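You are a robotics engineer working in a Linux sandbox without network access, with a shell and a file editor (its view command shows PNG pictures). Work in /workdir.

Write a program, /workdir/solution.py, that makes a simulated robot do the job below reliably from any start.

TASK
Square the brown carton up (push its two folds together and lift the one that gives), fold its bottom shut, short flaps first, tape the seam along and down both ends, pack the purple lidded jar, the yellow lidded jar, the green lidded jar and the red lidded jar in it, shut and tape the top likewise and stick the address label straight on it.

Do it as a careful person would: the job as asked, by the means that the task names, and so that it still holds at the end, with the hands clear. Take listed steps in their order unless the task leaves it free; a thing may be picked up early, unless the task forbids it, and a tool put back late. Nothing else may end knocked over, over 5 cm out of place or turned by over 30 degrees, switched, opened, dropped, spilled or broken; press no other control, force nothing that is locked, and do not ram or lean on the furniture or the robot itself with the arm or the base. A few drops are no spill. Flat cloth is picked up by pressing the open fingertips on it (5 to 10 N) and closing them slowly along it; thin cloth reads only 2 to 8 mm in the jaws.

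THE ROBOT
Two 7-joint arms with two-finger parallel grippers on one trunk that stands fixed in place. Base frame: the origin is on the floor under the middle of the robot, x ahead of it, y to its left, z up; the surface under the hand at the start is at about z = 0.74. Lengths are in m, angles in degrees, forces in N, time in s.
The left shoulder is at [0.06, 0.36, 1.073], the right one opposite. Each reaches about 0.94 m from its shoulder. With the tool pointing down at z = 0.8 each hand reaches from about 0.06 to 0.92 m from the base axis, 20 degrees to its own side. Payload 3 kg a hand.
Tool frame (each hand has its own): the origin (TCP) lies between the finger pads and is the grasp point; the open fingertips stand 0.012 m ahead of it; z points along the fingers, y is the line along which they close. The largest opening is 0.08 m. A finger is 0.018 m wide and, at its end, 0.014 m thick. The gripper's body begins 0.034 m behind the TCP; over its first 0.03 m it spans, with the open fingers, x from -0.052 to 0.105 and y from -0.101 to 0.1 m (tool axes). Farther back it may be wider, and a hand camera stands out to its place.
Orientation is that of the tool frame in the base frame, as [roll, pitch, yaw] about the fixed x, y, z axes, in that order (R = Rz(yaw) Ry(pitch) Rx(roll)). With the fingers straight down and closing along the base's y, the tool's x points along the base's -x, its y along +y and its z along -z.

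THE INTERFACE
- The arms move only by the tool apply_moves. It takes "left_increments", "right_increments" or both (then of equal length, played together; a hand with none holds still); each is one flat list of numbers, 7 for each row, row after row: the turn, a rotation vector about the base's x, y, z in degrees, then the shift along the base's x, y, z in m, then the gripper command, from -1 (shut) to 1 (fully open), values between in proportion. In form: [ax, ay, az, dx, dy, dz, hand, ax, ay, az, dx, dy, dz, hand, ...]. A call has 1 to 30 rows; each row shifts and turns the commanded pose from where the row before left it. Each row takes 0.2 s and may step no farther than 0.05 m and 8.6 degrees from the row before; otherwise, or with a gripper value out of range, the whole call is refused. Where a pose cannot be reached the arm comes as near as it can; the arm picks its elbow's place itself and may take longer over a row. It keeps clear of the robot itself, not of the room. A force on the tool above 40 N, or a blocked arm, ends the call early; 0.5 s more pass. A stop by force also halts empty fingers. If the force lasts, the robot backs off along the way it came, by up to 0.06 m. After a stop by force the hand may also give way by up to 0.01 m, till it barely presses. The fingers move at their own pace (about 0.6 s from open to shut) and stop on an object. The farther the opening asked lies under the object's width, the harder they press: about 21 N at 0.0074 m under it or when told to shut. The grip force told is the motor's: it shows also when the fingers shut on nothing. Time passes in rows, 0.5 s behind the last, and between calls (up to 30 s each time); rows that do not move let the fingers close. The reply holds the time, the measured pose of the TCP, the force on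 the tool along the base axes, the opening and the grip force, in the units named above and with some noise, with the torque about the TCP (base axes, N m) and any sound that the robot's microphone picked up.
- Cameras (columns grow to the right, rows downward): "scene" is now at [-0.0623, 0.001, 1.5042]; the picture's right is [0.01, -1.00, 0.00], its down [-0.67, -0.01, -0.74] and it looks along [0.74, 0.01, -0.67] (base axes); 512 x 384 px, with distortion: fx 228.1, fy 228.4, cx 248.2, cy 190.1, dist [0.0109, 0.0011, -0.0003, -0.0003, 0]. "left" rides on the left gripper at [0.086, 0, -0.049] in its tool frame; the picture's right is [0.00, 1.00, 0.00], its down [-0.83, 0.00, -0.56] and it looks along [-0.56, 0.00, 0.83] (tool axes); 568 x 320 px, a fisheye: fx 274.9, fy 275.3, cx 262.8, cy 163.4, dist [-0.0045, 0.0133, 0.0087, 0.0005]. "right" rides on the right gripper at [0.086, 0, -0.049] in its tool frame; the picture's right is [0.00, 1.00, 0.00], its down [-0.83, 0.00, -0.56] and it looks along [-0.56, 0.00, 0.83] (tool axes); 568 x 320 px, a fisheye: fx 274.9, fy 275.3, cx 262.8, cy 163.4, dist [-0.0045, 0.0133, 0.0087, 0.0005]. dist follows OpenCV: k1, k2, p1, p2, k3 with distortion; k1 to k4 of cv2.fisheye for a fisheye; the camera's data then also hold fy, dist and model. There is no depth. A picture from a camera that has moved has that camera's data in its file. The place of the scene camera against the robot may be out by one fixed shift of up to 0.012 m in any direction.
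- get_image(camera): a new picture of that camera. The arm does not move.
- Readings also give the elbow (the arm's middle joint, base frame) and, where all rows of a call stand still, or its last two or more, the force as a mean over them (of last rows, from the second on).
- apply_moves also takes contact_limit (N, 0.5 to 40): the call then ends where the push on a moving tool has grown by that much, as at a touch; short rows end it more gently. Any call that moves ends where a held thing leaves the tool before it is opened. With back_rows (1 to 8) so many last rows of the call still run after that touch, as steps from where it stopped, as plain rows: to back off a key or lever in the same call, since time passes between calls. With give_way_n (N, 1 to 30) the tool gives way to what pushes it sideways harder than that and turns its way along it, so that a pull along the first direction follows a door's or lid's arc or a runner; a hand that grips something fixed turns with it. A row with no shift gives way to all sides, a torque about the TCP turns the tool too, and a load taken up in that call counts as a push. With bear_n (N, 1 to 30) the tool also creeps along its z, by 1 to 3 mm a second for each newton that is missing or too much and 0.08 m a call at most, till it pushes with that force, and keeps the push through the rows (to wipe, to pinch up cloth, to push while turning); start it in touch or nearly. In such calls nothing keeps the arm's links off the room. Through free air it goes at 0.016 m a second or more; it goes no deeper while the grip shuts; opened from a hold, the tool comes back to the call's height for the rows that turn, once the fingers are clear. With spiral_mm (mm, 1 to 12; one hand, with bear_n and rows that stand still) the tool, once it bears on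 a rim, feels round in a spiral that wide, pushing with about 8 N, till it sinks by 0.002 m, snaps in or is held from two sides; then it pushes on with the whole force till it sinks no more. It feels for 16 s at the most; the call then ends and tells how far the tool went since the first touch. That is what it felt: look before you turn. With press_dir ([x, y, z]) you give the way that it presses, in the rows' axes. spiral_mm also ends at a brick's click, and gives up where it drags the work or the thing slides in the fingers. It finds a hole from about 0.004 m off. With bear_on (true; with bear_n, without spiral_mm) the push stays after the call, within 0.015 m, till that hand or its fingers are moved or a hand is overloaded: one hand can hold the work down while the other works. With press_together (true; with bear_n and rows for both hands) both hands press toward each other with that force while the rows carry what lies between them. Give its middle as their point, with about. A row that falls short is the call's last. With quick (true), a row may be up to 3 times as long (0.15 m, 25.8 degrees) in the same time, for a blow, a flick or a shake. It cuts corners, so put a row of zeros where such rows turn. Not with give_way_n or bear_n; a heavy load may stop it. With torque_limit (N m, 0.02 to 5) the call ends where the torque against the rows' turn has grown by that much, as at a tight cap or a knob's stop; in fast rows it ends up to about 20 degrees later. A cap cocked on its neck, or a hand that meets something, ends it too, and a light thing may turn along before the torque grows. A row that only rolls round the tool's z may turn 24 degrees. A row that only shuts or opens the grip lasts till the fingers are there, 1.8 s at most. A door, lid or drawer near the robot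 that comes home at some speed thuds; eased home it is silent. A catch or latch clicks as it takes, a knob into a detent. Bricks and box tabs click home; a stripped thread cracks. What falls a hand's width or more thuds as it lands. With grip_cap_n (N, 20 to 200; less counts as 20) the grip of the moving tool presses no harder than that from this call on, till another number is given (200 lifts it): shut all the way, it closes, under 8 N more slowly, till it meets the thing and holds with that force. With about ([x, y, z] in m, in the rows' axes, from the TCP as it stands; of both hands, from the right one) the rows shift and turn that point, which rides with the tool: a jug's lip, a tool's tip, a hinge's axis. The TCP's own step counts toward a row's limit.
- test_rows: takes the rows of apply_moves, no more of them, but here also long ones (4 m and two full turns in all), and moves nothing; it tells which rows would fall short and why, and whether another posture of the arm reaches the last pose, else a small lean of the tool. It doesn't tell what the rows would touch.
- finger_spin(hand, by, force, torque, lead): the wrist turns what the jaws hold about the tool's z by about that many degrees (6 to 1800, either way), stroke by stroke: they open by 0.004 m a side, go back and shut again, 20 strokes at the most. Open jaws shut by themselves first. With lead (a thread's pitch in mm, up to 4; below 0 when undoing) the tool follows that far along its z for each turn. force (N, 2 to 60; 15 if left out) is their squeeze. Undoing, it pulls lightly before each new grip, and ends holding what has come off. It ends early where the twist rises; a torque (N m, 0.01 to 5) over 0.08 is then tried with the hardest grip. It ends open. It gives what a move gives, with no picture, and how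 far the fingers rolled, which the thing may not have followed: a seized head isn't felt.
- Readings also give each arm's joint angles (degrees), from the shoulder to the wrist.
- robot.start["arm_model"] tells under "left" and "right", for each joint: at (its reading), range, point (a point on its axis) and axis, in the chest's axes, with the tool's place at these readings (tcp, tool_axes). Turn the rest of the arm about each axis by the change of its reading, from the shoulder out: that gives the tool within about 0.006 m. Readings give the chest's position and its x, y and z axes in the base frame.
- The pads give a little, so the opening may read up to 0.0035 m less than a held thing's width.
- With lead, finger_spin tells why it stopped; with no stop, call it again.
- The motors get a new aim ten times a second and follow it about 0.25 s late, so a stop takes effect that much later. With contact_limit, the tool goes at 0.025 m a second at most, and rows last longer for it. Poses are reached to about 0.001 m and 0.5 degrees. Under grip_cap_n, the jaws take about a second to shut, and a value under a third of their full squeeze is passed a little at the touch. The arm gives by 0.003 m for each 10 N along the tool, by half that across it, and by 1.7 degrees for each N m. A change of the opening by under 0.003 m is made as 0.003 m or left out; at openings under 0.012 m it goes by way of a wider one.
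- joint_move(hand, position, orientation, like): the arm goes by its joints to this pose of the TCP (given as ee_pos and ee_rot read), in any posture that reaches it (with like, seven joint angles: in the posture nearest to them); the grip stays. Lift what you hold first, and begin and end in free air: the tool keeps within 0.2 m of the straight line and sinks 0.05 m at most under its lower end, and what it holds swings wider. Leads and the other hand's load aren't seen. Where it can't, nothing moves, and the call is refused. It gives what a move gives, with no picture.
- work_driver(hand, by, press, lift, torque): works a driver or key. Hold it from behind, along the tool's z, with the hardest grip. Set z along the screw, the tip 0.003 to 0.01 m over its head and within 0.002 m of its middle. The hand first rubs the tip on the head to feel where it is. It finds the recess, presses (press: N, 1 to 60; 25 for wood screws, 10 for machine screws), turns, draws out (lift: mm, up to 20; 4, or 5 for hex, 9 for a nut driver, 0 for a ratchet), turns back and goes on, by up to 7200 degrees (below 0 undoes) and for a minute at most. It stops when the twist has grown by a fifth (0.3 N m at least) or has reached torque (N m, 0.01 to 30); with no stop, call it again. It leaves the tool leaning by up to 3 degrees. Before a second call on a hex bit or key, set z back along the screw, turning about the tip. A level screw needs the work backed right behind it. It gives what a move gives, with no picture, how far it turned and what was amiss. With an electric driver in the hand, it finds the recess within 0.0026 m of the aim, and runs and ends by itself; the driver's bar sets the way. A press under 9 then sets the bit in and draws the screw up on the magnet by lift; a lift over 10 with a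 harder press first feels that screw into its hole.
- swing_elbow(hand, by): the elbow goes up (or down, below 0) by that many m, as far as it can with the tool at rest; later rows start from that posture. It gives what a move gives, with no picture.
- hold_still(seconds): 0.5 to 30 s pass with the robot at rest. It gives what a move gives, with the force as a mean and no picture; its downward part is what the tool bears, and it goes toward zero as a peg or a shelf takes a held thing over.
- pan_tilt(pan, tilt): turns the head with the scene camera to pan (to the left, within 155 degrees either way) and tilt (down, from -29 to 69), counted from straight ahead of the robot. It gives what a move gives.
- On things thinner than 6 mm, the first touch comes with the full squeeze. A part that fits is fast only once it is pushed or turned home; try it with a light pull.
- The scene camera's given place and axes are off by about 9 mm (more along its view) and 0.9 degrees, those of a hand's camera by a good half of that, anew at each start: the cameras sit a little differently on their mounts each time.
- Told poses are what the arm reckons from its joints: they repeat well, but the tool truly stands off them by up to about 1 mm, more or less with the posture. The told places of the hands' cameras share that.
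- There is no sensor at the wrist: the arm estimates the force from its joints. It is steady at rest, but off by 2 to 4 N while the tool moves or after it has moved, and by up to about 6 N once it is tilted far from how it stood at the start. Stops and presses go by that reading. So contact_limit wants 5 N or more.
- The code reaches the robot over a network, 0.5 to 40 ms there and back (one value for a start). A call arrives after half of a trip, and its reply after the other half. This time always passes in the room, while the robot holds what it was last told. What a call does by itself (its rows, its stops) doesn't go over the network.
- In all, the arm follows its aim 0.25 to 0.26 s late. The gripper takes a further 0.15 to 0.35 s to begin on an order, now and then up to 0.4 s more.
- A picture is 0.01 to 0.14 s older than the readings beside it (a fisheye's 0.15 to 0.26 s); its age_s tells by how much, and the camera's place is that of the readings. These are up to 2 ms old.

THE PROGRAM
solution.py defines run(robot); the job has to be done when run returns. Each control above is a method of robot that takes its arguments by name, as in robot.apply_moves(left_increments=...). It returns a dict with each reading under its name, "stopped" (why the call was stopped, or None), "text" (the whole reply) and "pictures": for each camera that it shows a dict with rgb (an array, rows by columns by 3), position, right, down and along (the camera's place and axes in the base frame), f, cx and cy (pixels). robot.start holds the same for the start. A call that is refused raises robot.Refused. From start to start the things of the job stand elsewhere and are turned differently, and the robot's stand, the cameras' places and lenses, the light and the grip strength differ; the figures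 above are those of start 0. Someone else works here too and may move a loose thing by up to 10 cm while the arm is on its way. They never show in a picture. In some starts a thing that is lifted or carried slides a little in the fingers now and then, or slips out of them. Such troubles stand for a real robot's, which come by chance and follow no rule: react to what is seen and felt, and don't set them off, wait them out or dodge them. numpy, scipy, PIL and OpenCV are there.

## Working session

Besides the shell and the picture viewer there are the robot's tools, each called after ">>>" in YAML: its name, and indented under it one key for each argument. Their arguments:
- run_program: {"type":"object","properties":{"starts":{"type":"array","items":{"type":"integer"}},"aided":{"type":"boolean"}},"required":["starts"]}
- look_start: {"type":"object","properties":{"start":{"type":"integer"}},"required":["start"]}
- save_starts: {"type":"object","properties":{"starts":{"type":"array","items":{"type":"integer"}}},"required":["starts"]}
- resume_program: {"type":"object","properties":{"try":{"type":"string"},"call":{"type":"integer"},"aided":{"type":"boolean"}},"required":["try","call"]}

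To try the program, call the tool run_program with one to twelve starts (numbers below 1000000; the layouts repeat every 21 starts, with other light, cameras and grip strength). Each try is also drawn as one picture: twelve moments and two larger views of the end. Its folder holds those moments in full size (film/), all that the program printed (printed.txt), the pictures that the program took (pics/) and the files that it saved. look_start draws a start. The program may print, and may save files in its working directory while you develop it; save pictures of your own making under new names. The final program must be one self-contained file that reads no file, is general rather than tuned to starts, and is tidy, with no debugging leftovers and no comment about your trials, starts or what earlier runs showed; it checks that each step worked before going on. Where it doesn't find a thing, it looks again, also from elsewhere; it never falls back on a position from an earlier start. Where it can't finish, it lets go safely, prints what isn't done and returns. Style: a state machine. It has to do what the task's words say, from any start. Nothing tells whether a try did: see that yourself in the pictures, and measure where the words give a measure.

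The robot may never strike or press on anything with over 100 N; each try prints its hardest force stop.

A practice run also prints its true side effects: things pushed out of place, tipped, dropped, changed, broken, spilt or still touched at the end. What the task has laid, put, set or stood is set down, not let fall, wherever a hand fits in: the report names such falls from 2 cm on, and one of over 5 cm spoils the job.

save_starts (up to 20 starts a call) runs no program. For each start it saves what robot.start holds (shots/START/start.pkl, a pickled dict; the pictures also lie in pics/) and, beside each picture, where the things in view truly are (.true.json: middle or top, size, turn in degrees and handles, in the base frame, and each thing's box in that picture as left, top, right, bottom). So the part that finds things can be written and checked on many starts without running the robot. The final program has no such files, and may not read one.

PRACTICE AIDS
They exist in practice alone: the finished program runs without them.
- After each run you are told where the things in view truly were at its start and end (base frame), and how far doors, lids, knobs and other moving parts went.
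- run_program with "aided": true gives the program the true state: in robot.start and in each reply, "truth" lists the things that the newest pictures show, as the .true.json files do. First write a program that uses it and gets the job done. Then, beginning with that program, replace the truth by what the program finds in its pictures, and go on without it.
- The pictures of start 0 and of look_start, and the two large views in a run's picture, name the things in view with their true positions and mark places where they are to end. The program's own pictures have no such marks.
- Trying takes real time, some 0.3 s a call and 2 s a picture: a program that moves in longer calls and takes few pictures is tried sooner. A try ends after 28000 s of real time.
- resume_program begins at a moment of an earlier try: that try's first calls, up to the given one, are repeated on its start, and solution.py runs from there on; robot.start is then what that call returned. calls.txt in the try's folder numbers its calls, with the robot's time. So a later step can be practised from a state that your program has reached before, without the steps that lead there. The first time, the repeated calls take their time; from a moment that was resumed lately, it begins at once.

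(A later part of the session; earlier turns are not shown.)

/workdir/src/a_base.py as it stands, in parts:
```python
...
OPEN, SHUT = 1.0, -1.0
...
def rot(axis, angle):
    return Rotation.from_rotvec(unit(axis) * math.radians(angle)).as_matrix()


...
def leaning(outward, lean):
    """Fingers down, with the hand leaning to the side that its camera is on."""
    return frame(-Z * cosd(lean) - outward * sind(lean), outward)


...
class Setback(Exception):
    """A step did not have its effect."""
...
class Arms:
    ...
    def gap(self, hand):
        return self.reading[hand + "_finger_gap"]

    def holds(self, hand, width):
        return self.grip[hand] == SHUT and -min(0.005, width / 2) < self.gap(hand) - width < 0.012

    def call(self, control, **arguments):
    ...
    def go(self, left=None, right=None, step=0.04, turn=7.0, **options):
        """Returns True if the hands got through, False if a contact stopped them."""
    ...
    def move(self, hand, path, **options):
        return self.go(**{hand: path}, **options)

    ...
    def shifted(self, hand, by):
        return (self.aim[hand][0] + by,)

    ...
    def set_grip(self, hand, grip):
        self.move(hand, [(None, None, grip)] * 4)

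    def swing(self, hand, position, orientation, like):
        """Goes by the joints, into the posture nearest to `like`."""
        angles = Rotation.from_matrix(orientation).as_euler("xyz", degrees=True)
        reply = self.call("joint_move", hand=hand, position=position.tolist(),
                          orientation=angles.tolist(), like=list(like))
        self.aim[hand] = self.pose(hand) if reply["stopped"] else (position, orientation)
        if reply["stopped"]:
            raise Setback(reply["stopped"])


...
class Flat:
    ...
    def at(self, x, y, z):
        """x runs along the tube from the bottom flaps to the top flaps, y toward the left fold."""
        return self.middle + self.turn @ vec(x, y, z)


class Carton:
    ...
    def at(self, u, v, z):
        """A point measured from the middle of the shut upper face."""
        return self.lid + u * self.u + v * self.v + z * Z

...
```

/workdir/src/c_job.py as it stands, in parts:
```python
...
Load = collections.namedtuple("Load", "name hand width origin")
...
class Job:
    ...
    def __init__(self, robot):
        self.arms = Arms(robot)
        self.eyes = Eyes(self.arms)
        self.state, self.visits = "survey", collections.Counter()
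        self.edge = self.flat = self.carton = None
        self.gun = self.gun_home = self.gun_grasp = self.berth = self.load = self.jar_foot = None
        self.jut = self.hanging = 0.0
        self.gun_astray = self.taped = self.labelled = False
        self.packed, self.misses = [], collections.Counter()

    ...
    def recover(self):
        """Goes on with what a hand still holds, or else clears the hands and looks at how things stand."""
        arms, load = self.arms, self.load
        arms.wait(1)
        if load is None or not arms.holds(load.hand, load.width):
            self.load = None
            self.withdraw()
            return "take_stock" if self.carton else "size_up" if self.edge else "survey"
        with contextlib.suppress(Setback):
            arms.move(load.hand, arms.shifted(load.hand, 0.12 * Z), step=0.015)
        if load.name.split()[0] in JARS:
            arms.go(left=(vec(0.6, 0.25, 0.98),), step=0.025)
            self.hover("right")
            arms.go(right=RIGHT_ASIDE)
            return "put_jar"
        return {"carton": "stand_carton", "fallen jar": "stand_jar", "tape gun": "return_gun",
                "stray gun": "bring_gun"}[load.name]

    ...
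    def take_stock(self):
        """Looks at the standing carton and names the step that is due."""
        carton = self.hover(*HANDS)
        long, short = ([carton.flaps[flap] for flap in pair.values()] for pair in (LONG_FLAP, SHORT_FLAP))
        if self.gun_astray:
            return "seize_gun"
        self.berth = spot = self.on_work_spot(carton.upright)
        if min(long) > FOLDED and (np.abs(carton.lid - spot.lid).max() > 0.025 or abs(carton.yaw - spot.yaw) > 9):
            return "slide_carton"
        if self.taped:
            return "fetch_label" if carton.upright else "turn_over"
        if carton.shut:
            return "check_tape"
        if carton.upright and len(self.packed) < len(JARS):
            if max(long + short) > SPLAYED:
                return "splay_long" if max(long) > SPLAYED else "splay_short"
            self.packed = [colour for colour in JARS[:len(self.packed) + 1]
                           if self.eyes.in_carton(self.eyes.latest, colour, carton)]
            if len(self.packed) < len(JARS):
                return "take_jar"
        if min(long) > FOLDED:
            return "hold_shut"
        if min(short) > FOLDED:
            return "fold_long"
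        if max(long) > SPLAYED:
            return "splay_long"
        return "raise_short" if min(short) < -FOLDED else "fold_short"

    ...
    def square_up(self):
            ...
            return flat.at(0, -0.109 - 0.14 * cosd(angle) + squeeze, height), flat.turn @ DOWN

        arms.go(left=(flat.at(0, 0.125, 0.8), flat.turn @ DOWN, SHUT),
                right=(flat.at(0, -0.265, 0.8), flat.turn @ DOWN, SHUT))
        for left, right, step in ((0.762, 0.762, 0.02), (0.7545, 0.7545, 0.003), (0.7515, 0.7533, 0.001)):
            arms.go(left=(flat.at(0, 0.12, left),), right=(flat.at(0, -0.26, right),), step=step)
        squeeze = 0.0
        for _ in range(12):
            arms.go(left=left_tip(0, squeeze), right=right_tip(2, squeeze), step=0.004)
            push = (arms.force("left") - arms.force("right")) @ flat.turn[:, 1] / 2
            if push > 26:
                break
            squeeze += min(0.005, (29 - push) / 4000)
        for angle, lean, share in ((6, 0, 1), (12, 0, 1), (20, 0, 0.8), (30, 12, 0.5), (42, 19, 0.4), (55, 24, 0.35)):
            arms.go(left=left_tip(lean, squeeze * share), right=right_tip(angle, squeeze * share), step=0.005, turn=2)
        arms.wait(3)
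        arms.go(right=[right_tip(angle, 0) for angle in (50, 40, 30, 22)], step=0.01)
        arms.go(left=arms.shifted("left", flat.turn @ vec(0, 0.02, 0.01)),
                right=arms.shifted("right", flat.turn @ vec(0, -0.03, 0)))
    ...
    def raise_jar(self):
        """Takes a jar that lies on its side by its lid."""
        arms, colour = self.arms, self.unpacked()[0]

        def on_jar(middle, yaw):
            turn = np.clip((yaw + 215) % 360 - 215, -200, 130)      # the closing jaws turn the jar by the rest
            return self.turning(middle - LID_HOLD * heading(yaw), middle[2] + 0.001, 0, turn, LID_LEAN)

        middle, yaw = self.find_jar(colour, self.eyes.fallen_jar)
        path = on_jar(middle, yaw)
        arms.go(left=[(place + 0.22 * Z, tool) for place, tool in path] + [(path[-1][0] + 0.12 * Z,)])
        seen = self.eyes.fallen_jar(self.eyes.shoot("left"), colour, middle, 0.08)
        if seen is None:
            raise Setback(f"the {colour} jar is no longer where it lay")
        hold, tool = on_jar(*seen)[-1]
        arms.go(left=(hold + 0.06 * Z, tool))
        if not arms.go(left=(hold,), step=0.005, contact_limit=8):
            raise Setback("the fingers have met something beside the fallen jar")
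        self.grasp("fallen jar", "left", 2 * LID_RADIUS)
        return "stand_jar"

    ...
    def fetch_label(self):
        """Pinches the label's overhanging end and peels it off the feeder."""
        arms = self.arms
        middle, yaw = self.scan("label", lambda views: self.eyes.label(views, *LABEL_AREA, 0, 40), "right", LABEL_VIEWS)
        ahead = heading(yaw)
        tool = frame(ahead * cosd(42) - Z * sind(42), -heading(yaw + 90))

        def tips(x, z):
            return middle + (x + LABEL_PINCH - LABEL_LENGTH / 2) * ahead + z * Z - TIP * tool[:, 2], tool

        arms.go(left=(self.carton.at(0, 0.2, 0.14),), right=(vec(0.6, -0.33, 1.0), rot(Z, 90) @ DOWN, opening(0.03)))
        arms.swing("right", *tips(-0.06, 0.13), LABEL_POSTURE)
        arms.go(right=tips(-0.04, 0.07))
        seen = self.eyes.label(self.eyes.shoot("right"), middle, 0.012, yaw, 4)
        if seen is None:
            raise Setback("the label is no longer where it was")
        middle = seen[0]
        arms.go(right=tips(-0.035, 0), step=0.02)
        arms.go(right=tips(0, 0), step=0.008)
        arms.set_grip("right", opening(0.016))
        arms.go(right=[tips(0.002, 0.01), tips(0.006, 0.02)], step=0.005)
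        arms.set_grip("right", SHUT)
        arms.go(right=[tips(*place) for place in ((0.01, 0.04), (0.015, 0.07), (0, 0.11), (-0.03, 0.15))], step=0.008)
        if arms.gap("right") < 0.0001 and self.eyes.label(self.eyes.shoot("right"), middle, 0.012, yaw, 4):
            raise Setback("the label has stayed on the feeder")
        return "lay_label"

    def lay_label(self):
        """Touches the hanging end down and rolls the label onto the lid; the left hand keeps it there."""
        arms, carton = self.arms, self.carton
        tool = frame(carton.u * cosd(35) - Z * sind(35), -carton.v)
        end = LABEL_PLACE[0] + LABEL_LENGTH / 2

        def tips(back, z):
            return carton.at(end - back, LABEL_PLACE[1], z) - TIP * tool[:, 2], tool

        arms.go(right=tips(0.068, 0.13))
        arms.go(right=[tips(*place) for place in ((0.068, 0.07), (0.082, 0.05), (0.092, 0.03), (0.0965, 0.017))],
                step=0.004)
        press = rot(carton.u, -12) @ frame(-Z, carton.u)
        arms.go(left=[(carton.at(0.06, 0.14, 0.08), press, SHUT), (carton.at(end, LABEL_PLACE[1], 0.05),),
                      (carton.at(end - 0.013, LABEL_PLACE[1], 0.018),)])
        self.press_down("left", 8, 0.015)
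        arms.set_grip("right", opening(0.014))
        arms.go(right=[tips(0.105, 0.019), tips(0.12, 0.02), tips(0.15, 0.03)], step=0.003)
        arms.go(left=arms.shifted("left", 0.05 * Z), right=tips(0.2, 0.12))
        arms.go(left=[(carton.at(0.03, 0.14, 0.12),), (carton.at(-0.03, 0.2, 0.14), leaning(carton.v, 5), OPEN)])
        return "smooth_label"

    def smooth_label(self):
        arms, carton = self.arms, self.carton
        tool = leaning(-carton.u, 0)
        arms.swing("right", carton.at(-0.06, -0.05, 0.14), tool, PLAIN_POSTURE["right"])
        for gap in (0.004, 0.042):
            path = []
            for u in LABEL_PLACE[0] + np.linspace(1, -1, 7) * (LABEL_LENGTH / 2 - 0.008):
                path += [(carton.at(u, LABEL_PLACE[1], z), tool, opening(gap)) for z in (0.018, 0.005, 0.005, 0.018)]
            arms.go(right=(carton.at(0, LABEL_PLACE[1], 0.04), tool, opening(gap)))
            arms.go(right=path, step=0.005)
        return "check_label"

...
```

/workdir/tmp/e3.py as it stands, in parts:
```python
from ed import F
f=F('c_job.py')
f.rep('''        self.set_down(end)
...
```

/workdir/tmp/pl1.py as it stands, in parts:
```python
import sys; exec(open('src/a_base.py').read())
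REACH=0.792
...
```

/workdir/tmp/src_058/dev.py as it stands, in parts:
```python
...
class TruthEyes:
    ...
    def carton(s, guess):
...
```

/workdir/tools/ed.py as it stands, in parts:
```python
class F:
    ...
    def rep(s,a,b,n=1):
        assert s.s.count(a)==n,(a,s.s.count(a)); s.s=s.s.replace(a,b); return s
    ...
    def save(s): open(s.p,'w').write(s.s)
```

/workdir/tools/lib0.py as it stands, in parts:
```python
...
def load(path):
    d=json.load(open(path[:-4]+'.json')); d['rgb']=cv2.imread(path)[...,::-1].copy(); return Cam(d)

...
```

```bash
cd /workdir; cp -r src tmp/src_097; cat > tmp/e98.py <<'EOF'
from ed import F
F('a_base.py').rep('''        """Goes by the joints, into the posture nearest to `like`."""
        angles = Rotation.from_matrix(orientation).as_euler("xyz", degrees=True)
        reply = self.call("joint_move", hand=hand, position=position.tolist(),
                          orientation=angles.tolist(), like=list(like))
''','''        """Goes by the joints, into the posture nearest to `like`; where it finds no way, from a little higher up."""
        angles = Rotation.from_matrix(orientation).as_euler("xyz", degrees=True)
        for _ in range(4):
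            with contextlib.suppress(Setback):
                reply = self.call("joint_move", hand=hand, position=position.tolist(),
                                  orientation=angles.tolist(), like=list(like))
                break
            self.move(hand, self.shifted(hand, 0.02 * Z))
        else:
            raise Setback(f"the {hand} arm finds no way into its next posture")
''').rep("-min(0.005, width / 2) < self.gap(hand)","-min(0.005, width / 2) <= self.gap(hand)").save()
F('c_job.py').rep("self.gun_astray = self.taped = self.labelled = False","self.gun_astray = self.taped = self.label_laid = self.labelled = False"
).rep('''                "stray gun": "bring_gun"}[load.name]''','''                "stray gun": "bring_gun", "label": "lay_label"}[load.name]'''
).rep('''        if self.taped:
            return "fetch_label" if carton.upright else "turn_over"
''','''        if self.label_laid:
            return "smooth_label"
        if self.taped:
            return "fetch_label" if carton.upright else "turn_over"
''').rep('''        arms.set_grip("right", SHUT)
        arms.go(right=[tips(*place) for place in ((0.01, 0.04)''','''        arms.set_grip("right", SHUT)
        self.load = Load("label", "right", 0.0, arms.aim["right"])
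        arms.go(right=[tips(*place) for place in ((0.01, 0.04)'''
).rep('''            raise Setback("the label has stayed on the feeder")''','''            self.load = None
            raise Setback("the label has stayed on the feeder")'''
).rep('''                step=0.004)
        press = rot(carton.u, -12)''','''                step=0.004)
        self.load, self.label_laid = None, True
        press = rot(carton.u, -12)'''
).rep('''        arms.go(left=[(carton.at(0.03, 0.14, 0.12),), (carton.at(-0.03, 0.2, 0.14), leaning(carton.v, 5), OPEN)])
        return "smooth_label"
''','''        return "smooth_label"
''').rep('''        tool = leaning(-carton.u, 0)
        arms.swing("right", carton.at(-0.06, -0.05, 0.14)''','''        tool = leaning(-carton.u, 0)
        arms.go(left=[(carton.at(0.03, 0.14, 0.12),), (carton.at(-0.03, 0.2, 0.14), leaning(carton.v, 5), OPEN)])
        arms.swing("right", carton.at(-0.06, -0.05, 0.14)'''
).rep('''        if seen is None:
            raise Setback("the label is not on the lid")''','''        if seen is None:
            self.label_laid = False
            raise Setback("the label is not on the lid")''').save()
EOF
cd tools; PYTHONPATH=.:$PYTHONPATH python3 ../tmp/e98.py; cd ..; diff -r tmp/src_097 src | grep -c '^[<>]'; sed -n 76,138p src/dev.py; sed -n 200,283p src/dev.py
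```

```text
26
        s.job = None

    def __getattr__(s, name):
        def f(**kw):
            where = [f'{x.function}:{x.lineno}' for x in inspect.stack(0)[1:8]
                     if x.function not in ('call', 'go', 'move', 'both', 'f', 'run', 'set_grip', 'swing', 'wait', 'shoot', 'work', 'bear_down')][:1]
            s.n += 1
            near = clearances(s.job.arms.reading, kw, s.things) if name == 'apply_moves' else ''
            try:
                r = getattr(s.r, name)(**kw)
            except s.r.Refused as e:
                log(s.n, name, where, 'REFUSED', e)
                raise
            for t in r.get('truth') or []:
                s.things[t['name']] = t
                s.fresh.add(t['name'])
            if name == 'hold_still' and kw['seconds'] < 1:
                return r
            if name == 'get_image':
                p = dict(r['pictures'][kw['camera']])
                rec = dict(n=s.n, cam=kw['camera'], pic=p, truth=r.get('truth'), where=where, state=s.job and s.job.state,
                           reading={k: v for k, v in s.job.arms.reading.items() if k not in ('pictures', 'truth', 'text', 'arm_model')})
                rec['pic']['rgb'] = cv2.imencode('.png', np.ascontiguousarray(p['rgb']))[1].tobytes()
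                if KEEP:
                    pickle.dump(rec, open(f'view_{s.n:04d}.pkl', 'wb'))
                return r
            hs = [h for h in HANDS if h + '_increments' in kw or kw.get('hand') == h] or HANDS
            line = f"{s.n} t{r['time']:.0f} {where[0] if where else name}"
            for h in hs:
                line += (f" |{h[0].upper()} {r1(1000 * vec(*r[h + '_ee_pos']), None)} F{r1(r[h + '_wrist_force'])} g{r[h + '_finger_gap'] * 1000:.1f}")
                q = r[h + '_joint angles']
                m = np.minimum(np.array(q) - [-164, -99, -164, 6, -164, -33, -209], np.array([164, 99, 164, 174, 164, 179, 119]) - q)
                if VERBOSE or m.min() < 12:
                    line += f" q{r1(q, None)}"
                tq = vec(*r[h + '_wrist_torque'])
                if np.abs(tq).max() > 0.5:
                    line += f" T{r1(tq, 2)}"
            line = line.replace(', ', ',')
            for l in r['text'].splitlines():
                if l.startswith('heard') or 'reach' in l:
                    line += ' >> ' + l[:150]
            if r['stopped']:
                line += ' STOP ' + str(r['stopped'])
            log(line + (' NEAR ' + near if near else ''))
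            return r
        return f


def abbreviate(P, names):
    c = P.things.get('brown carton', {})
    s = f"c={c.get('centre')} yaw={c.get('yaw')} tilt={c.get('tilt')} "
    s += ' '.join(''.join(w[0] if w != 'back' else 'k' for w in n.split()[2:]) + '=' + str(round(t['now']))
                  for n, t in sorted(P.things.items()) if 'now' in t and 'carton' in n and n in names)
    return s


def plain(v):
    if isinstance(v, Grasp):
        return ('__grasp__', *v)
    if isinstance(v, Load):
        return ('__load__', *v)
    if isinstance(v, (Flat, Carton, Gun)):
        return ('__obj__', type(v).__name__, dict(v.__dict__))
    def shoot(s, *hands):
        s.arms.robot.fresh = set()
        return Eyes.shoot(s, *hands)

    def calibrate(s, hand, views):
        ok = Eyes.calibrate(s, hand, views)
        log('   MOUNT', hand, r1(s.mount[hand][:3] * 1000), r1(np.degrees(s.mount[hand][3:]), 2), ok)
        return ok


for _m in ('flat', 'carton', 'jar', 'fallen_jar', 'gun', 'gun_again', 'label', 'taped', 'handle_seated'):
    def _f(s, *a, _m=_m, **k):
        f = Eyes.__dict__[_m]
        return s.report(_m, a, f.__func__(*a, **k) if isinstance(f, staticmethod) else f(s, *a))
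    setattr(LogEyes, _m, _f)


def snapshot(job):
    A = job.arms
    keep = {k: v for k, v in job.__dict__.items() if k not in ('arms', 'eyes', 'step')}
    eyes = {k: v for k, v in job.eyes.__dict__.items() if k not in ('arms', 'latest')}
    pickle.dump(dict(n=A.robot.n, job={k: plain(v) for k, v in keep.items()}, eyes={k: plain(v) for k, v in eyes.items()},
                     aim=A.aim, grip=A.grip, things=A.robot.things), open(f'snap_{A.robot.n:04d}_{job.state}.pkl', 'wb'))


def restore(job, S):
    def rich(v):
        if isinstance(v, tuple) and len(v) == 10 and isinstance(v[0], str) and v[0] == '__grasp__':
            return Grasp(*v[1:])
        if isinstance(v, tuple) and len(v) == 5 and isinstance(v[0], str) and v[0] == '__load__':
            return Load(*v[1:])
        if isinstance(v, tuple) and len(v) == 3 and isinstance(v[0], str) and v[0] == '__obj__':
            o = object.__new__(globals()[v[1]]); o.__dict__.update(v[2]); return o
        return v
    job.__dict__.update({k: rich(v) for k, v in S['job'].items()})
    job.eyes.__dict__.update({k: rich(v) for k, v in S['eyes'].items()})
    job.arms.aim, job.arms.grip = S['aim'], S['grip']
    job.arms.robot.things = {**S['things'], **job.arms.robot.things}


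class Halt(BaseException):
    pass


def run(robot):
    S = pickle.loads(base64.b64decode(SNAP)) if SNAP else None
    P = Proxy(robot, S['n'] if S else 0)
    job = Job(P)
    P.job = job
    if EYES:
        job.eyes = globals()[EYES](job.arms)
    if S:
        restore(job, S)
        if job.carton is not None and not hasattr(job.carton, 'shut'):
            job.carton.shut = False
    if BEGIN:
        job.state = BEGIN
    step = job.step
    def stepped():
        log(f'== {job.state} (after call {P.n})' + (f' jut {job.jut * 1000:.1f} hang {job.hanging:.1f}' if job.state in ('tape_near_end', 'return_gun') else ''))
        snapshot(job)
        if job.state == UNTIL:
            raise Halt
        try:
            return step()
        except Setback as e:
            log('SETBACK', job.state, e)
            P.fresh = set()
            for c in ('left', 'right', 'scene'):
                job.arms.call('get_image', camera=c)
            T = P.things
            log('   TRUTH', ' '.join(f"{k.split()[0 if 'jar' in k else -1]}{r1(1000 * vec(*t['centre']), None)}y{t['yaw']:.0f}t{t['tilt']}".replace(', ', ',')
                                     for k, t in T.items() if k in P.fresh and 'tilt' in t and k.split()[-1] in ('jar', 'gun', 'carton', 'label')))
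            if STRICT:
                raise Halt
            raise
    job.step = stepped
    try:
        job.work()
    except Halt:
        pass
    except Exception:
        import traceback
        log(traceback.format_exc())
```

```bash
cd /workdir; diff -r tmp/src_097 src -x __pycache__; ls exp; cmp solution.py tmp/final_096.py && echo same
```

```text
diff -r -x __pycache__ tmp/src_097/a_base.py src/a_base.py
141c141
<         return self.grip[hand] == SHUT and -min(0.005, width / 2) < self.gap(hand) - width < 0.012
---
>         return self.grip[hand] == SHUT and -min(0.005, width / 2) <= self.gap(hand) - width < 0.012
224c224
<         """Goes by the joints, into the posture nearest to `like`."""
---
>         """Goes by the joints, into the posture nearest to `like`; where it finds no way, from a little higher up."""
226,227c226,233
<         reply = self.call("joint_move", hand=hand, position=position.tolist(),
<                           orientation=angles.tolist(), like=list(like))
---
>         for _ in range(4):
>             with contextlib.suppress(Setback):
>                 reply = self.call("joint_move", hand=hand, position=position.tolist(),
>                                   orientation=angles.tolist(), like=list(like))
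>                 break
>             self.move(hand, self.shifted(hand, 0.02 * Z))
>         else:
>             raise Setback(f"the {hand} arm finds no way into its next posture")
diff -r -x __pycache__ tmp/src_097/c_job.py src/c_job.py
67c67
<         self.gun_astray = self.taped = self.labelled = False
---
>         self.gun_astray = self.taped = self.label_laid = self.labelled = False
101c101
<                 "stray gun": "bring_gun"}[load.name]
---
>                 "stray gun": "bring_gun", "label": "lay_label"}[load.name]
213a214,215
>         if self.label_laid:
>             return "smooth_label"
927a930
>         self.load = Load("label", "right", 0.0, arms.aim["right"])
929a933
>             self.load = None
944a949
>         self.load, self.label_laid = None, True
952d956
<         arms.go(left=[(carton.at(0.03, 0.14, 0.12),), (carton.at(-0.03, 0.2, 0.14), leaning(carton.v, 5), OPEN)])
957a962
>         arms.go(left=[(carton.at(0.03, 0.14, 0.12),), (carton.at(-0.03, 0.2, 0.14), leaning(carton.v, 5), OPEN)])
970a976
>             self.label_laid = False
b1.py
b2.py
b3.py
c1.py
d1.py
d10.py
d11.py
d12.py
d8.py
d9.py
e1.py
e10.py
e11.py
e12.py
e13.py
e14.py
e15.py
e16.py
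e17.py
e18.py
e19.py
e2.py
e20.py
e21.py
e22.py
e23.py
e3.py
e4.py
e5.py
e6.py
e7.py
e8.py
e9.py
ends.py
f1.py
l1.py
r9.py
s1.py
s10.py
s11.py
s2.py
s3.py
s4.py
s5.py
s6.py
s7.py
s8.py
s9.py
t1.py
t2.py
t3.py
t4.py
t5.py
t6.py
tl.py
same
```

```bash
cd /workdir; cat src/dev.py; cat tools/build.py; cat exp/d12.py
```

```text
# ================================================================ DEV HARNESS (never in the final program)
import sys, pickle, base64, builtins, inspect, json, time


def log(*a):
    with open('log.txt', 'a') as f:
        builtins.print(*a, file=f)


def r1(a, n=1):
    return [round(float(x), n) for x in a]


HAND_BOXES = dict(body=((-0.032, -0.1, -0.105), (0.032, 0.1, -0.034)), box=((-0.052, -0.035, -0.10), (-0.03, 0.035, -0.034)),
                  stalk=((0.03, -0.02, -0.075), (0.105, 0.02, -0.034)), wrist=((-0.045, -0.045, -0.27), (0.045, 0.045, -0.10)))


def box_points(lo, hi):
    g = [np.linspace(a, b, max(2, int((b - a) / 0.02) + 1)) for a, b in zip(lo, hi)]
    return np.array(np.meshgrid(*g)).reshape(3, -1).T


HAND_PTS = {k: box_points(*b) for k, b in HAND_BOXES.items()}


def box_dist(P, lo, hi):
    return np.linalg.norm(np.maximum(0, np.maximum(np.array(lo) - P, P - np.array(hi))), axis=1).min()


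def clearances(before, kw, things):
    worst = {}
    poses = {}
    n = 1
    for h in HANDS:
        p, R = vec(*before[h + '_ee_pos']), Rotation.from_euler('xyz', before[h + '_ee_rot'], degrees=True).as_matrix()
        poses[h] = [(p, R)]
        for row in np.reshape(kw.get(h + '_increments', []), (-1, 7)):
            p, R = p + row[3:6], Rotation.from_rotvec(row[:3], degrees=True).as_matrix() @ R
            poses[h].append((p, R))
        n = max(n, len(poses[h]))
    obst = {'table': (vec(0.95, 0, 0.72), np.eye(3), vec(0.4, 0.7, 0.02)), 'leaflet': (vec(1.0, 0, 0.85), np.eye(3), vec(0.04, 0.25, 0.12))}
    for name, t in things.items():
        if 'jar' in name or 'label' in name or 'gun' in name:
            if t['centre'][2] < 0.82 and t.get('size'):
                obst[name.split()[0] if 'jar' in name else name.split()[-1]] = (vec(*t['centre']), rot(Z, t['yaw']), vec(*t['size']) / 2)
    for i in range(n):
        P = {h: poses[h][min(i, len(poses[h]) - 1)] for h in HANDS}
        for h in HANDS:
            if len(poses[h]) == 1:
                continue
            o = HANDS[1 - HANDS.index(h)]
            for part, pts in HAND_PTS.items():
                W = pts @ P[h][1].T + P[h][0]
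                L = (W - P[o][0]) @ P[o][1]
                for other, b in HAND_BOXES.items():
                    k = 'hands'
                    d = box_dist(L, *b)
                    if d < worst.get(k, (9,))[0]:
                        worst[k] = (d, f'{h[0]}.{part}-{other}')
                for k, (c, R, half) in obst.items():
                    d = box_dist((W - c) @ R, -half, half)
                    if d < worst.get(k, (9,))[0]:
                        worst[k] = (d, f'{h[0]}.{part}')
    return ' '.join(f'[{k} {w} {d * 1000:.0f}]' for k, (d, w) in worst.items() if d < (0.02 if k == 'hands' else 0.012) and not (k == 'gun' and w[0] == 'r'))


class Proxy:
    """counts and logs the calls; keeps the truth"""

    def __init__(s, robot, first):
        s.r, s.n, s.start, s.Refused = robot, first, robot.start, robot.Refused
        s.things = {t['name']: t for t in robot.start.get('truth') or []}
        s.fresh = set()
        s.job = None

    def __getattr__(s, name):
        def f(**kw):
            where = [f'{x.function}:{x.lineno}' for x in inspect.stack(0)[1:8]
                     if x.function not in ('call', 'go', 'move', 'both', 'f', 'run', 'set_grip', 'swing', 'wait', 'shoot', 'work', 'bear_down')][:1]
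            s.n += 1
            near = clearances(s.job.arms.reading, kw, s.things) if name == 'apply_moves' else ''
            try:
                r = getattr(s.r, name)(**kw)
            except s.r.Refused as e:
                log(s.n, name, where, 'REFUSED', e)
                raise
            for t in r.get('truth') or []:
                s.things[t['name']] = t
                s.fresh.add(t['name'])
            if name == 'hold_still' and kw['seconds'] < 1:
                return r
            if name == 'get_image':
                p = dict(r['pictures'][kw['camera']])
                rec = dict(n=s.n, cam=kw['camera'], pic=p, truth=r.get('truth'), where=where, state=s.job and s.job.state,
                           reading={k: v for k, v in s.job.arms.reading.items() if k not in ('pictures', 'truth', 'text', 'arm_model')})
                rec['pic']['rgb'] = cv2.imencode('.png', np.ascontiguousarray(p['rgb']))[1].tobytes()
                if KEEP:
                    pickle.dump(rec, open(f'view_{s.n:04d}.pkl', 'wb'))
                return r
            hs = [h for h in HANDS if h + '_increments' in kw or kw.get('hand') == h] or HANDS
            line = f"{s.n} t{r['time']:.0f} {where[0] if where else name}"
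            for h in hs:
                line += (f" |{h[0].upper()} {r1(1000 * vec(*r[h + '_ee_pos']), None)} F{r1(r[h + '_wrist_force'])} g{r[h + '_finger_gap'] * 1000:.1f}")
                q = r[h + '_joint angles']
                m = np.minimum(np.array(q) - [-164, -99, -164, 6, -164, -33, -209], np.array([164, 99, 164, 174, 164, 179, 119]) - q)
                if VERBOSE or m.min() < 12:
                    line += f" q{r1(q, None)}"
                tq = vec(*r[h + '_wrist_torque'])
                if np.abs(tq).max() > 0.5:
                    line += f" T{r1(tq, 2)}"
            line = line.replace(', ', ',')
            for l in r['text'].splitlines():
                if l.startswith('heard') or 'reach' in l:
                    line += ' >> ' + l[:150]
            if r['stopped']:
                line += ' STOP ' + str(r['stopped'])
            log(line + (' NEAR ' + near if near else ''))
            return r
        return f


def abbreviate(P, names):
    c = P.things.get('brown carton', {})
    s = f"c={c.get('centre')} yaw={c.get('yaw')} tilt={c.get('tilt')} "
    s += ' '.join(''.join(w[0] if w != 'back' else 'k' for w in n.split()[2:]) + '=' + str(round(t['now']))
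                  for n, t in sorted(P.things.items()) if 'now' in t and 'carton' in n and n in names)
    return s


def plain(v):
    if isinstance(v, Grasp):
        return ('__grasp__', *v)
    if isinstance(v, Load):
        return ('__load__', *v)
    if isinstance(v, (Flat, Carton, Gun)):
        return ('__obj__', type(v).__name__, dict(v.__dict__))
    return v


NOTES = []


def note(*a):
    if a[0] == 'plan':
        g, b = a[2:]
        return log(f'   PLAN cost {a[1]:.1f}', *((g.part, f'own {g.cost:.1f} gap {g.gap * 1000:.0f} yaw {g.yaw:.0f} rev {g.reverse} z{r1(g.tool[:, 2], 2)} berth {r1(b.lid[:2] * 1000, None)}') if g else ()))
    NOTES.append(a)


def true_carton(T, guess):
    walls = ['brown carton', 'brown carton back wall', 'brown carton left wall', 'brown carton right wall']
    f, k, l, r = (vec(*T[n]['centre']) for n in walls)
    mid = (f + k + l + r) / 4
    u = unit(level(r - l, 0)); u *= np.sign(u @ guess.u)
    return mid, math.degrees(math.atan2(u[1], u[0]))


class LogEyes(Eyes):
    """logs what is found, and how far from the truth where there is one"""

    def report(s, method, args, out):
        P = s.arms.robot
        scores = [np.round(np.ravel(n[2]), 2).tolist() if n[0] != 'tape' else round(float(np.min(n[2])), 2) for n in NOTES]
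        NOTES.clear()
        T = {k: v for k, v in P.things.items() if k in P.fresh}
        text, err = str(out), ''
        try:
            if out is not None and method == 'flat':
                text = f'{r1(out.middle[:2] * 1000, None)} yaw {out.yaw:.1f} angle {out.angle:.0f}'
                t = T['brown carton']; err = r1([*(out.middle - t['centre'])[:2] * 1000, out.yaw - t['yaw'] - 90])
            if out is not None and method == 'carton':
                text = f'{r1(out.lid[:2] * 1000, None)} yaw {out.yaw:.1f} skew {out.skew:.1f} {r1(out.flaps.values(), None)}'
                mid, yaw = true_carton(T, out); err = r1([*(out.lid - mid)[:2] * 1000, out.yaw - yaw])
            if out is not None and method == 'jar':
                text = f'{args[1]} {r1(out * 1000, None)}'
                err = r1((out - T[args[1] + ' lidded jar']['centre'] - 0.032 * Z) * 1000)
            if out is not None and method == 'fallen_jar':
                text = f'{args[1]} {r1(out[0] * 1000, None)} yaw {out[1]:.0f}'
                t = T[args[1] + ' lidded jar']
                err = r1([*(out[0] - t['centre']) * 1000, (out[1] - t['yaw'] + 45) % 90 - 45])
            if out is not None and method in ('gun', 'gun_again'):
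                text = f'{r1(out.handle * 1000, None)} ypr {r1([out.yaw, out.pitch, out.roll], None)}'
                t = T['red tape gun']
                err = r1([*(out.at(vec(0.0915, 0.017, 0)) - t['centre']) * 1000, (out.yaw - t['yaw'] + 45) % 90 - 45])
            if out is not None and method == 'label':
                text = f'{r1(out[0][:2] * 1000, None)} yaw {out[1]:.1f}'
                t = T['red tape gun' if method == 'gun' else 'address label']
                err = r1([*(out[0] - t['centre'])[:2] * 1000, (out[1] - t['yaw'] + 45) % 90 - 45])
        except KeyError:
            pass
        if not (method == 'jar' and len(args) > 4 and out is None):
            log(f'   {method.upper()} {text} score {scores}'.replace(', ', ','), f'ERR {err}'.replace(', ', ',') if err else '')
        if KEEP and method not in ('taped', 'handle_seated'):
            pickle.dump(dict(method=method, args=[plain(x) for x in args[1:]], first=P.n - len(s.latest) + 1, last=P.n, out=plain(out),
                             state=P.job.state, things=T, mount=s.mount), open(f'case_{P.n:04d}_{len(T) and method or method}.pkl', 'wb'))
        return out

    def shoot(s, *hands):
        s.arms.robot.fresh = set()
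        return Eyes.shoot(s, *hands)

    def calibrate(s, hand, views):
        ok = Eyes.calibrate(s, hand, views)
        log('   MOUNT', hand, r1(s.mount[hand][:3] * 1000), r1(np.degrees(s.mount[hand][3:]), 2), ok)
        return ok


for _m in ('flat', 'carton', 'jar', 'fallen_jar', 'gun', 'gun_again', 'label', 'taped', 'handle_seated'):
    def _f(s, *a, _m=_m, **k):
        f = Eyes.__dict__[_m]
        return s.report(_m, a, f.__func__(*a, **k) if isinstance(f, staticmethod) else f(s, *a))
    setattr(LogEyes, _m, _f)


def snapshot(job):
    A = job.arms
    keep = {k: v for k, v in job.__dict__.items() if k not in ('arms', 'eyes', 'step')}
    eyes = {k: v for k, v in job.eyes.__dict__.items() if k not in ('arms', 'latest')}
    pickle.dump(dict(n=A.robot.n, job={k: plain(v) for k, v in keep.items()}, eyes={k: plain(v) for k, v in eyes.items()},
                     aim=A.aim, grip=A.grip, things=A.robot.things), open(f'snap_{A.robot.n:04d}_{job.state}.pkl', 'wb'))


def restore(job, S):
    def rich(v):
        if isinstance(v, tuple) and len(v) == 10 and isinstance(v[0], str) and v[0] == '__grasp__':
            return Grasp(*v[1:])
        if isinstance(v, tuple) and len(v) == 5 and isinstance(v[0], str) and v[0] == '__load__':
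            return Load(*v[1:])
        if isinstance(v, tuple) and len(v) == 3 and isinstance(v[0], str) and v[0] == '__obj__':
            o = object.__new__(globals()[v[1]]); o.__dict__.update(v[2]); return o
        return v
    job.__dict__.update({k: rich(v) for k, v in S['job'].items()})
    job.eyes.__dict__.update({k: rich(v) for k, v in S['eyes'].items()})
    job.arms.aim, job.arms.grip = S['aim'], S['grip']
    job.arms.robot.things = {**S['things'], **job.arms.robot.things}


class Halt(BaseException):
    pass


def run(robot):
    S = pickle.loads(base64.b64decode(SNAP)) if SNAP else None
    P = Proxy(robot, S['n'] if S else 0)
    job = Job(P)
    P.job = job
    if EYES:
        job.eyes = globals()[EYES](job.arms)
    if S:
        restore(job, S)
        if job.carton is not None and not hasattr(job.carton, 'shut'):
            job.carton.shut = False
    if BEGIN:
        job.state = BEGIN
    step = job.step
    def stepped():
        log(f'== {job.state} (after call {P.n})' + (f' jut {job.jut * 1000:.1f} hang {job.hanging:.1f}' if job.state in ('tape_near_end', 'return_gun') else ''))
        snapshot(job)
        if job.state == UNTIL:
            raise Halt
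        try:
            return step()
        except Setback as e:
            log('SETBACK', job.state, e)
            P.fresh = set()
            for c in ('left', 'right', 'scene'):
                job.arms.call('get_image', camera=c)
            T = P.things
            log('   TRUTH', ' '.join(f"{k.split()[0 if 'jar' in k else -1]}{r1(1000 * vec(*t['centre']), None)}y{t['yaw']:.0f}t{t['tilt']}".replace(', ', ',')
                                     for k, t in T.items() if k in P.fresh and 'tilt' in t and k.split()[-1] in ('jar', 'gun', 'carton', 'label')))
            if STRICT:
                raise Halt
            raise
    job.step = stepped
    try:
        job.work()
    except Halt:
        pass
    except Exception:
        import traceback
        log(traceback.format_exc())
#!/usr/bin/env python3
"""build.py [final] [from=RUN:STATE[:k]] [until=STATE] [begin=STATE] [eyes=TruthEyes] [v=1] [strict=0] [keep=0] [x=extra.py]"""
import sys,glob,base64,os
os.chdir('/workdir')
o=dict(a.split('=',1) if '=' in a else (a,'1') for a in sys.argv[1:])
src=''.join(open(f).read() for f in sorted(glob.glob('src/[a-z]_*.py')))
if 'final' in o:
    import re
    src=src.replace('\n\ndef note(*a):\n    pass\n','')
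    src=re.sub(r'(?m)^ +note\(.*\n','',src)
    assert 'note' not in src
else:
    snap=''
    if 'from' in o:
        r,st,*k=o['from'].split(':'); r,_,st_=r.partition('s'); d=glob.glob(f'runs/{int(r):03d}_'+(f'start{st_}' if st_ else '*'))[0]
        fs=sorted(glob.glob(f'{d}/**/snap_*_{st}.pkl',recursive=True)); f=fs[int(k[0]) if k else 0]
        snap=base64.b64encode(open(f,'rb').read()).decode(); print('resume',os.path.basename(d),'call',int(os.path.basename(f).split('_')[1]))
    src+=open('src/dev.py').read()
    for x in o.get('x','').split(','):
        if x: src+='\n'+open(x).read()
    src+=f"\nSNAP={snap!r}\nUNTIL={o.get('until')!r}\nBEGIN={o.get('begin')!r}\nEYES={o.get('eyes','LogEyes')!r}\nVERBOSE={int(o.get('v',0))}\nSTRICT={int(o.get('strict',1))}\nKEEP={int(o.get('keep',1))}\n"
open('solution.py','w').write(src)
compile(src,'solution.py','exec')
# lays the gun near the feeder and makes the job drag it from there
DR = dict(cases=None, force=False)
def grab(self, parts):
    arms = self.arms
    real = Job.at_home; Job.at_home = lambda s, g: False
    try:
        self.gun, boxes = self.find_gun()
    finally:
        Job.at_home = real
    cost, grasp, berth = self.plan_grasp(parts, boxes)
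    self.gun_grasp = grasp
    before = grasp.hold - 0.06 * grasp.tool[:, 2]
    above = level(between(before, SHOULDER["right"], 0.08), OVERHEAD)
    arms.go(right=self.turning(above, OVERHEAD, 90, grasp.yaw))
    arms.go(right=(None, grasp.tool, opening(grasp.gap)))
    arms.go(right=[(level(before, max(before[2], 0.95)),), (before,), (grasp.hold,)], contact_limit=10)
    self.grasp("stray gun", "right", grasp.width)

_plan = Job.plan_grasp
def plan_grasp(self, parts, boxes):
    cost, grasp, berth = _plan(self, parts, boxes)
    if DR['force']:
        DR['force'] = False
        log('   FORCED true cost', round(cost, 1), 'can_drag', self.can_drag(self.gun))
        cost = max(cost, 7)
    return cost, grasp, berth
Job.plan_grasp = plan_grasp

ALL = [(True, 0.765, -0.34, -85), (False, 0.76, -0.35, -85), (True, 0.74, -0.42, -40), (False, 0.72, -0.44, -10),
       (True, 0.76, -0.56, 95), (False, 0.75, -0.54, 90)]
_step = Job.step
def step(self):
    if self.state == 'hold_shut':
        if self.gun_home is None:
            self.gun_home = self.scan("tape gun", self.eyes.gun, "right", GUN_VIEWS)
            k = int(self.carton.lid[0] * 1e5) % 3
            DR['cases'] = ALL[2 * k:2 * k + 2]
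        if not DR['cases']:
            log('   DRILL END all recovered'); raise Halt
        upside, x, y, yaw = DR['cases'].pop(0)
        log('   CASE', upside, x, y, yaw)
        home, self.gun_astray = self.gun_home, True
        self.visits.clear()
        if upside:
            grab(self, ['tail']); self.flip_gun(); self.trail_gun()
        grab(self, ['neck'])
        self.gun_home = Gun(vec(x, y, home.handle[2]), yaw)
        try:
            self.bring_gun()
        finally:
            self.gun_home = home
        DR['force'] = True
        return 'seize_gun'
    if self.arms.reading['time'] > 1800:
        log('   DRILL END time'); raise Halt
    return _step(self)
Job.step = step
```

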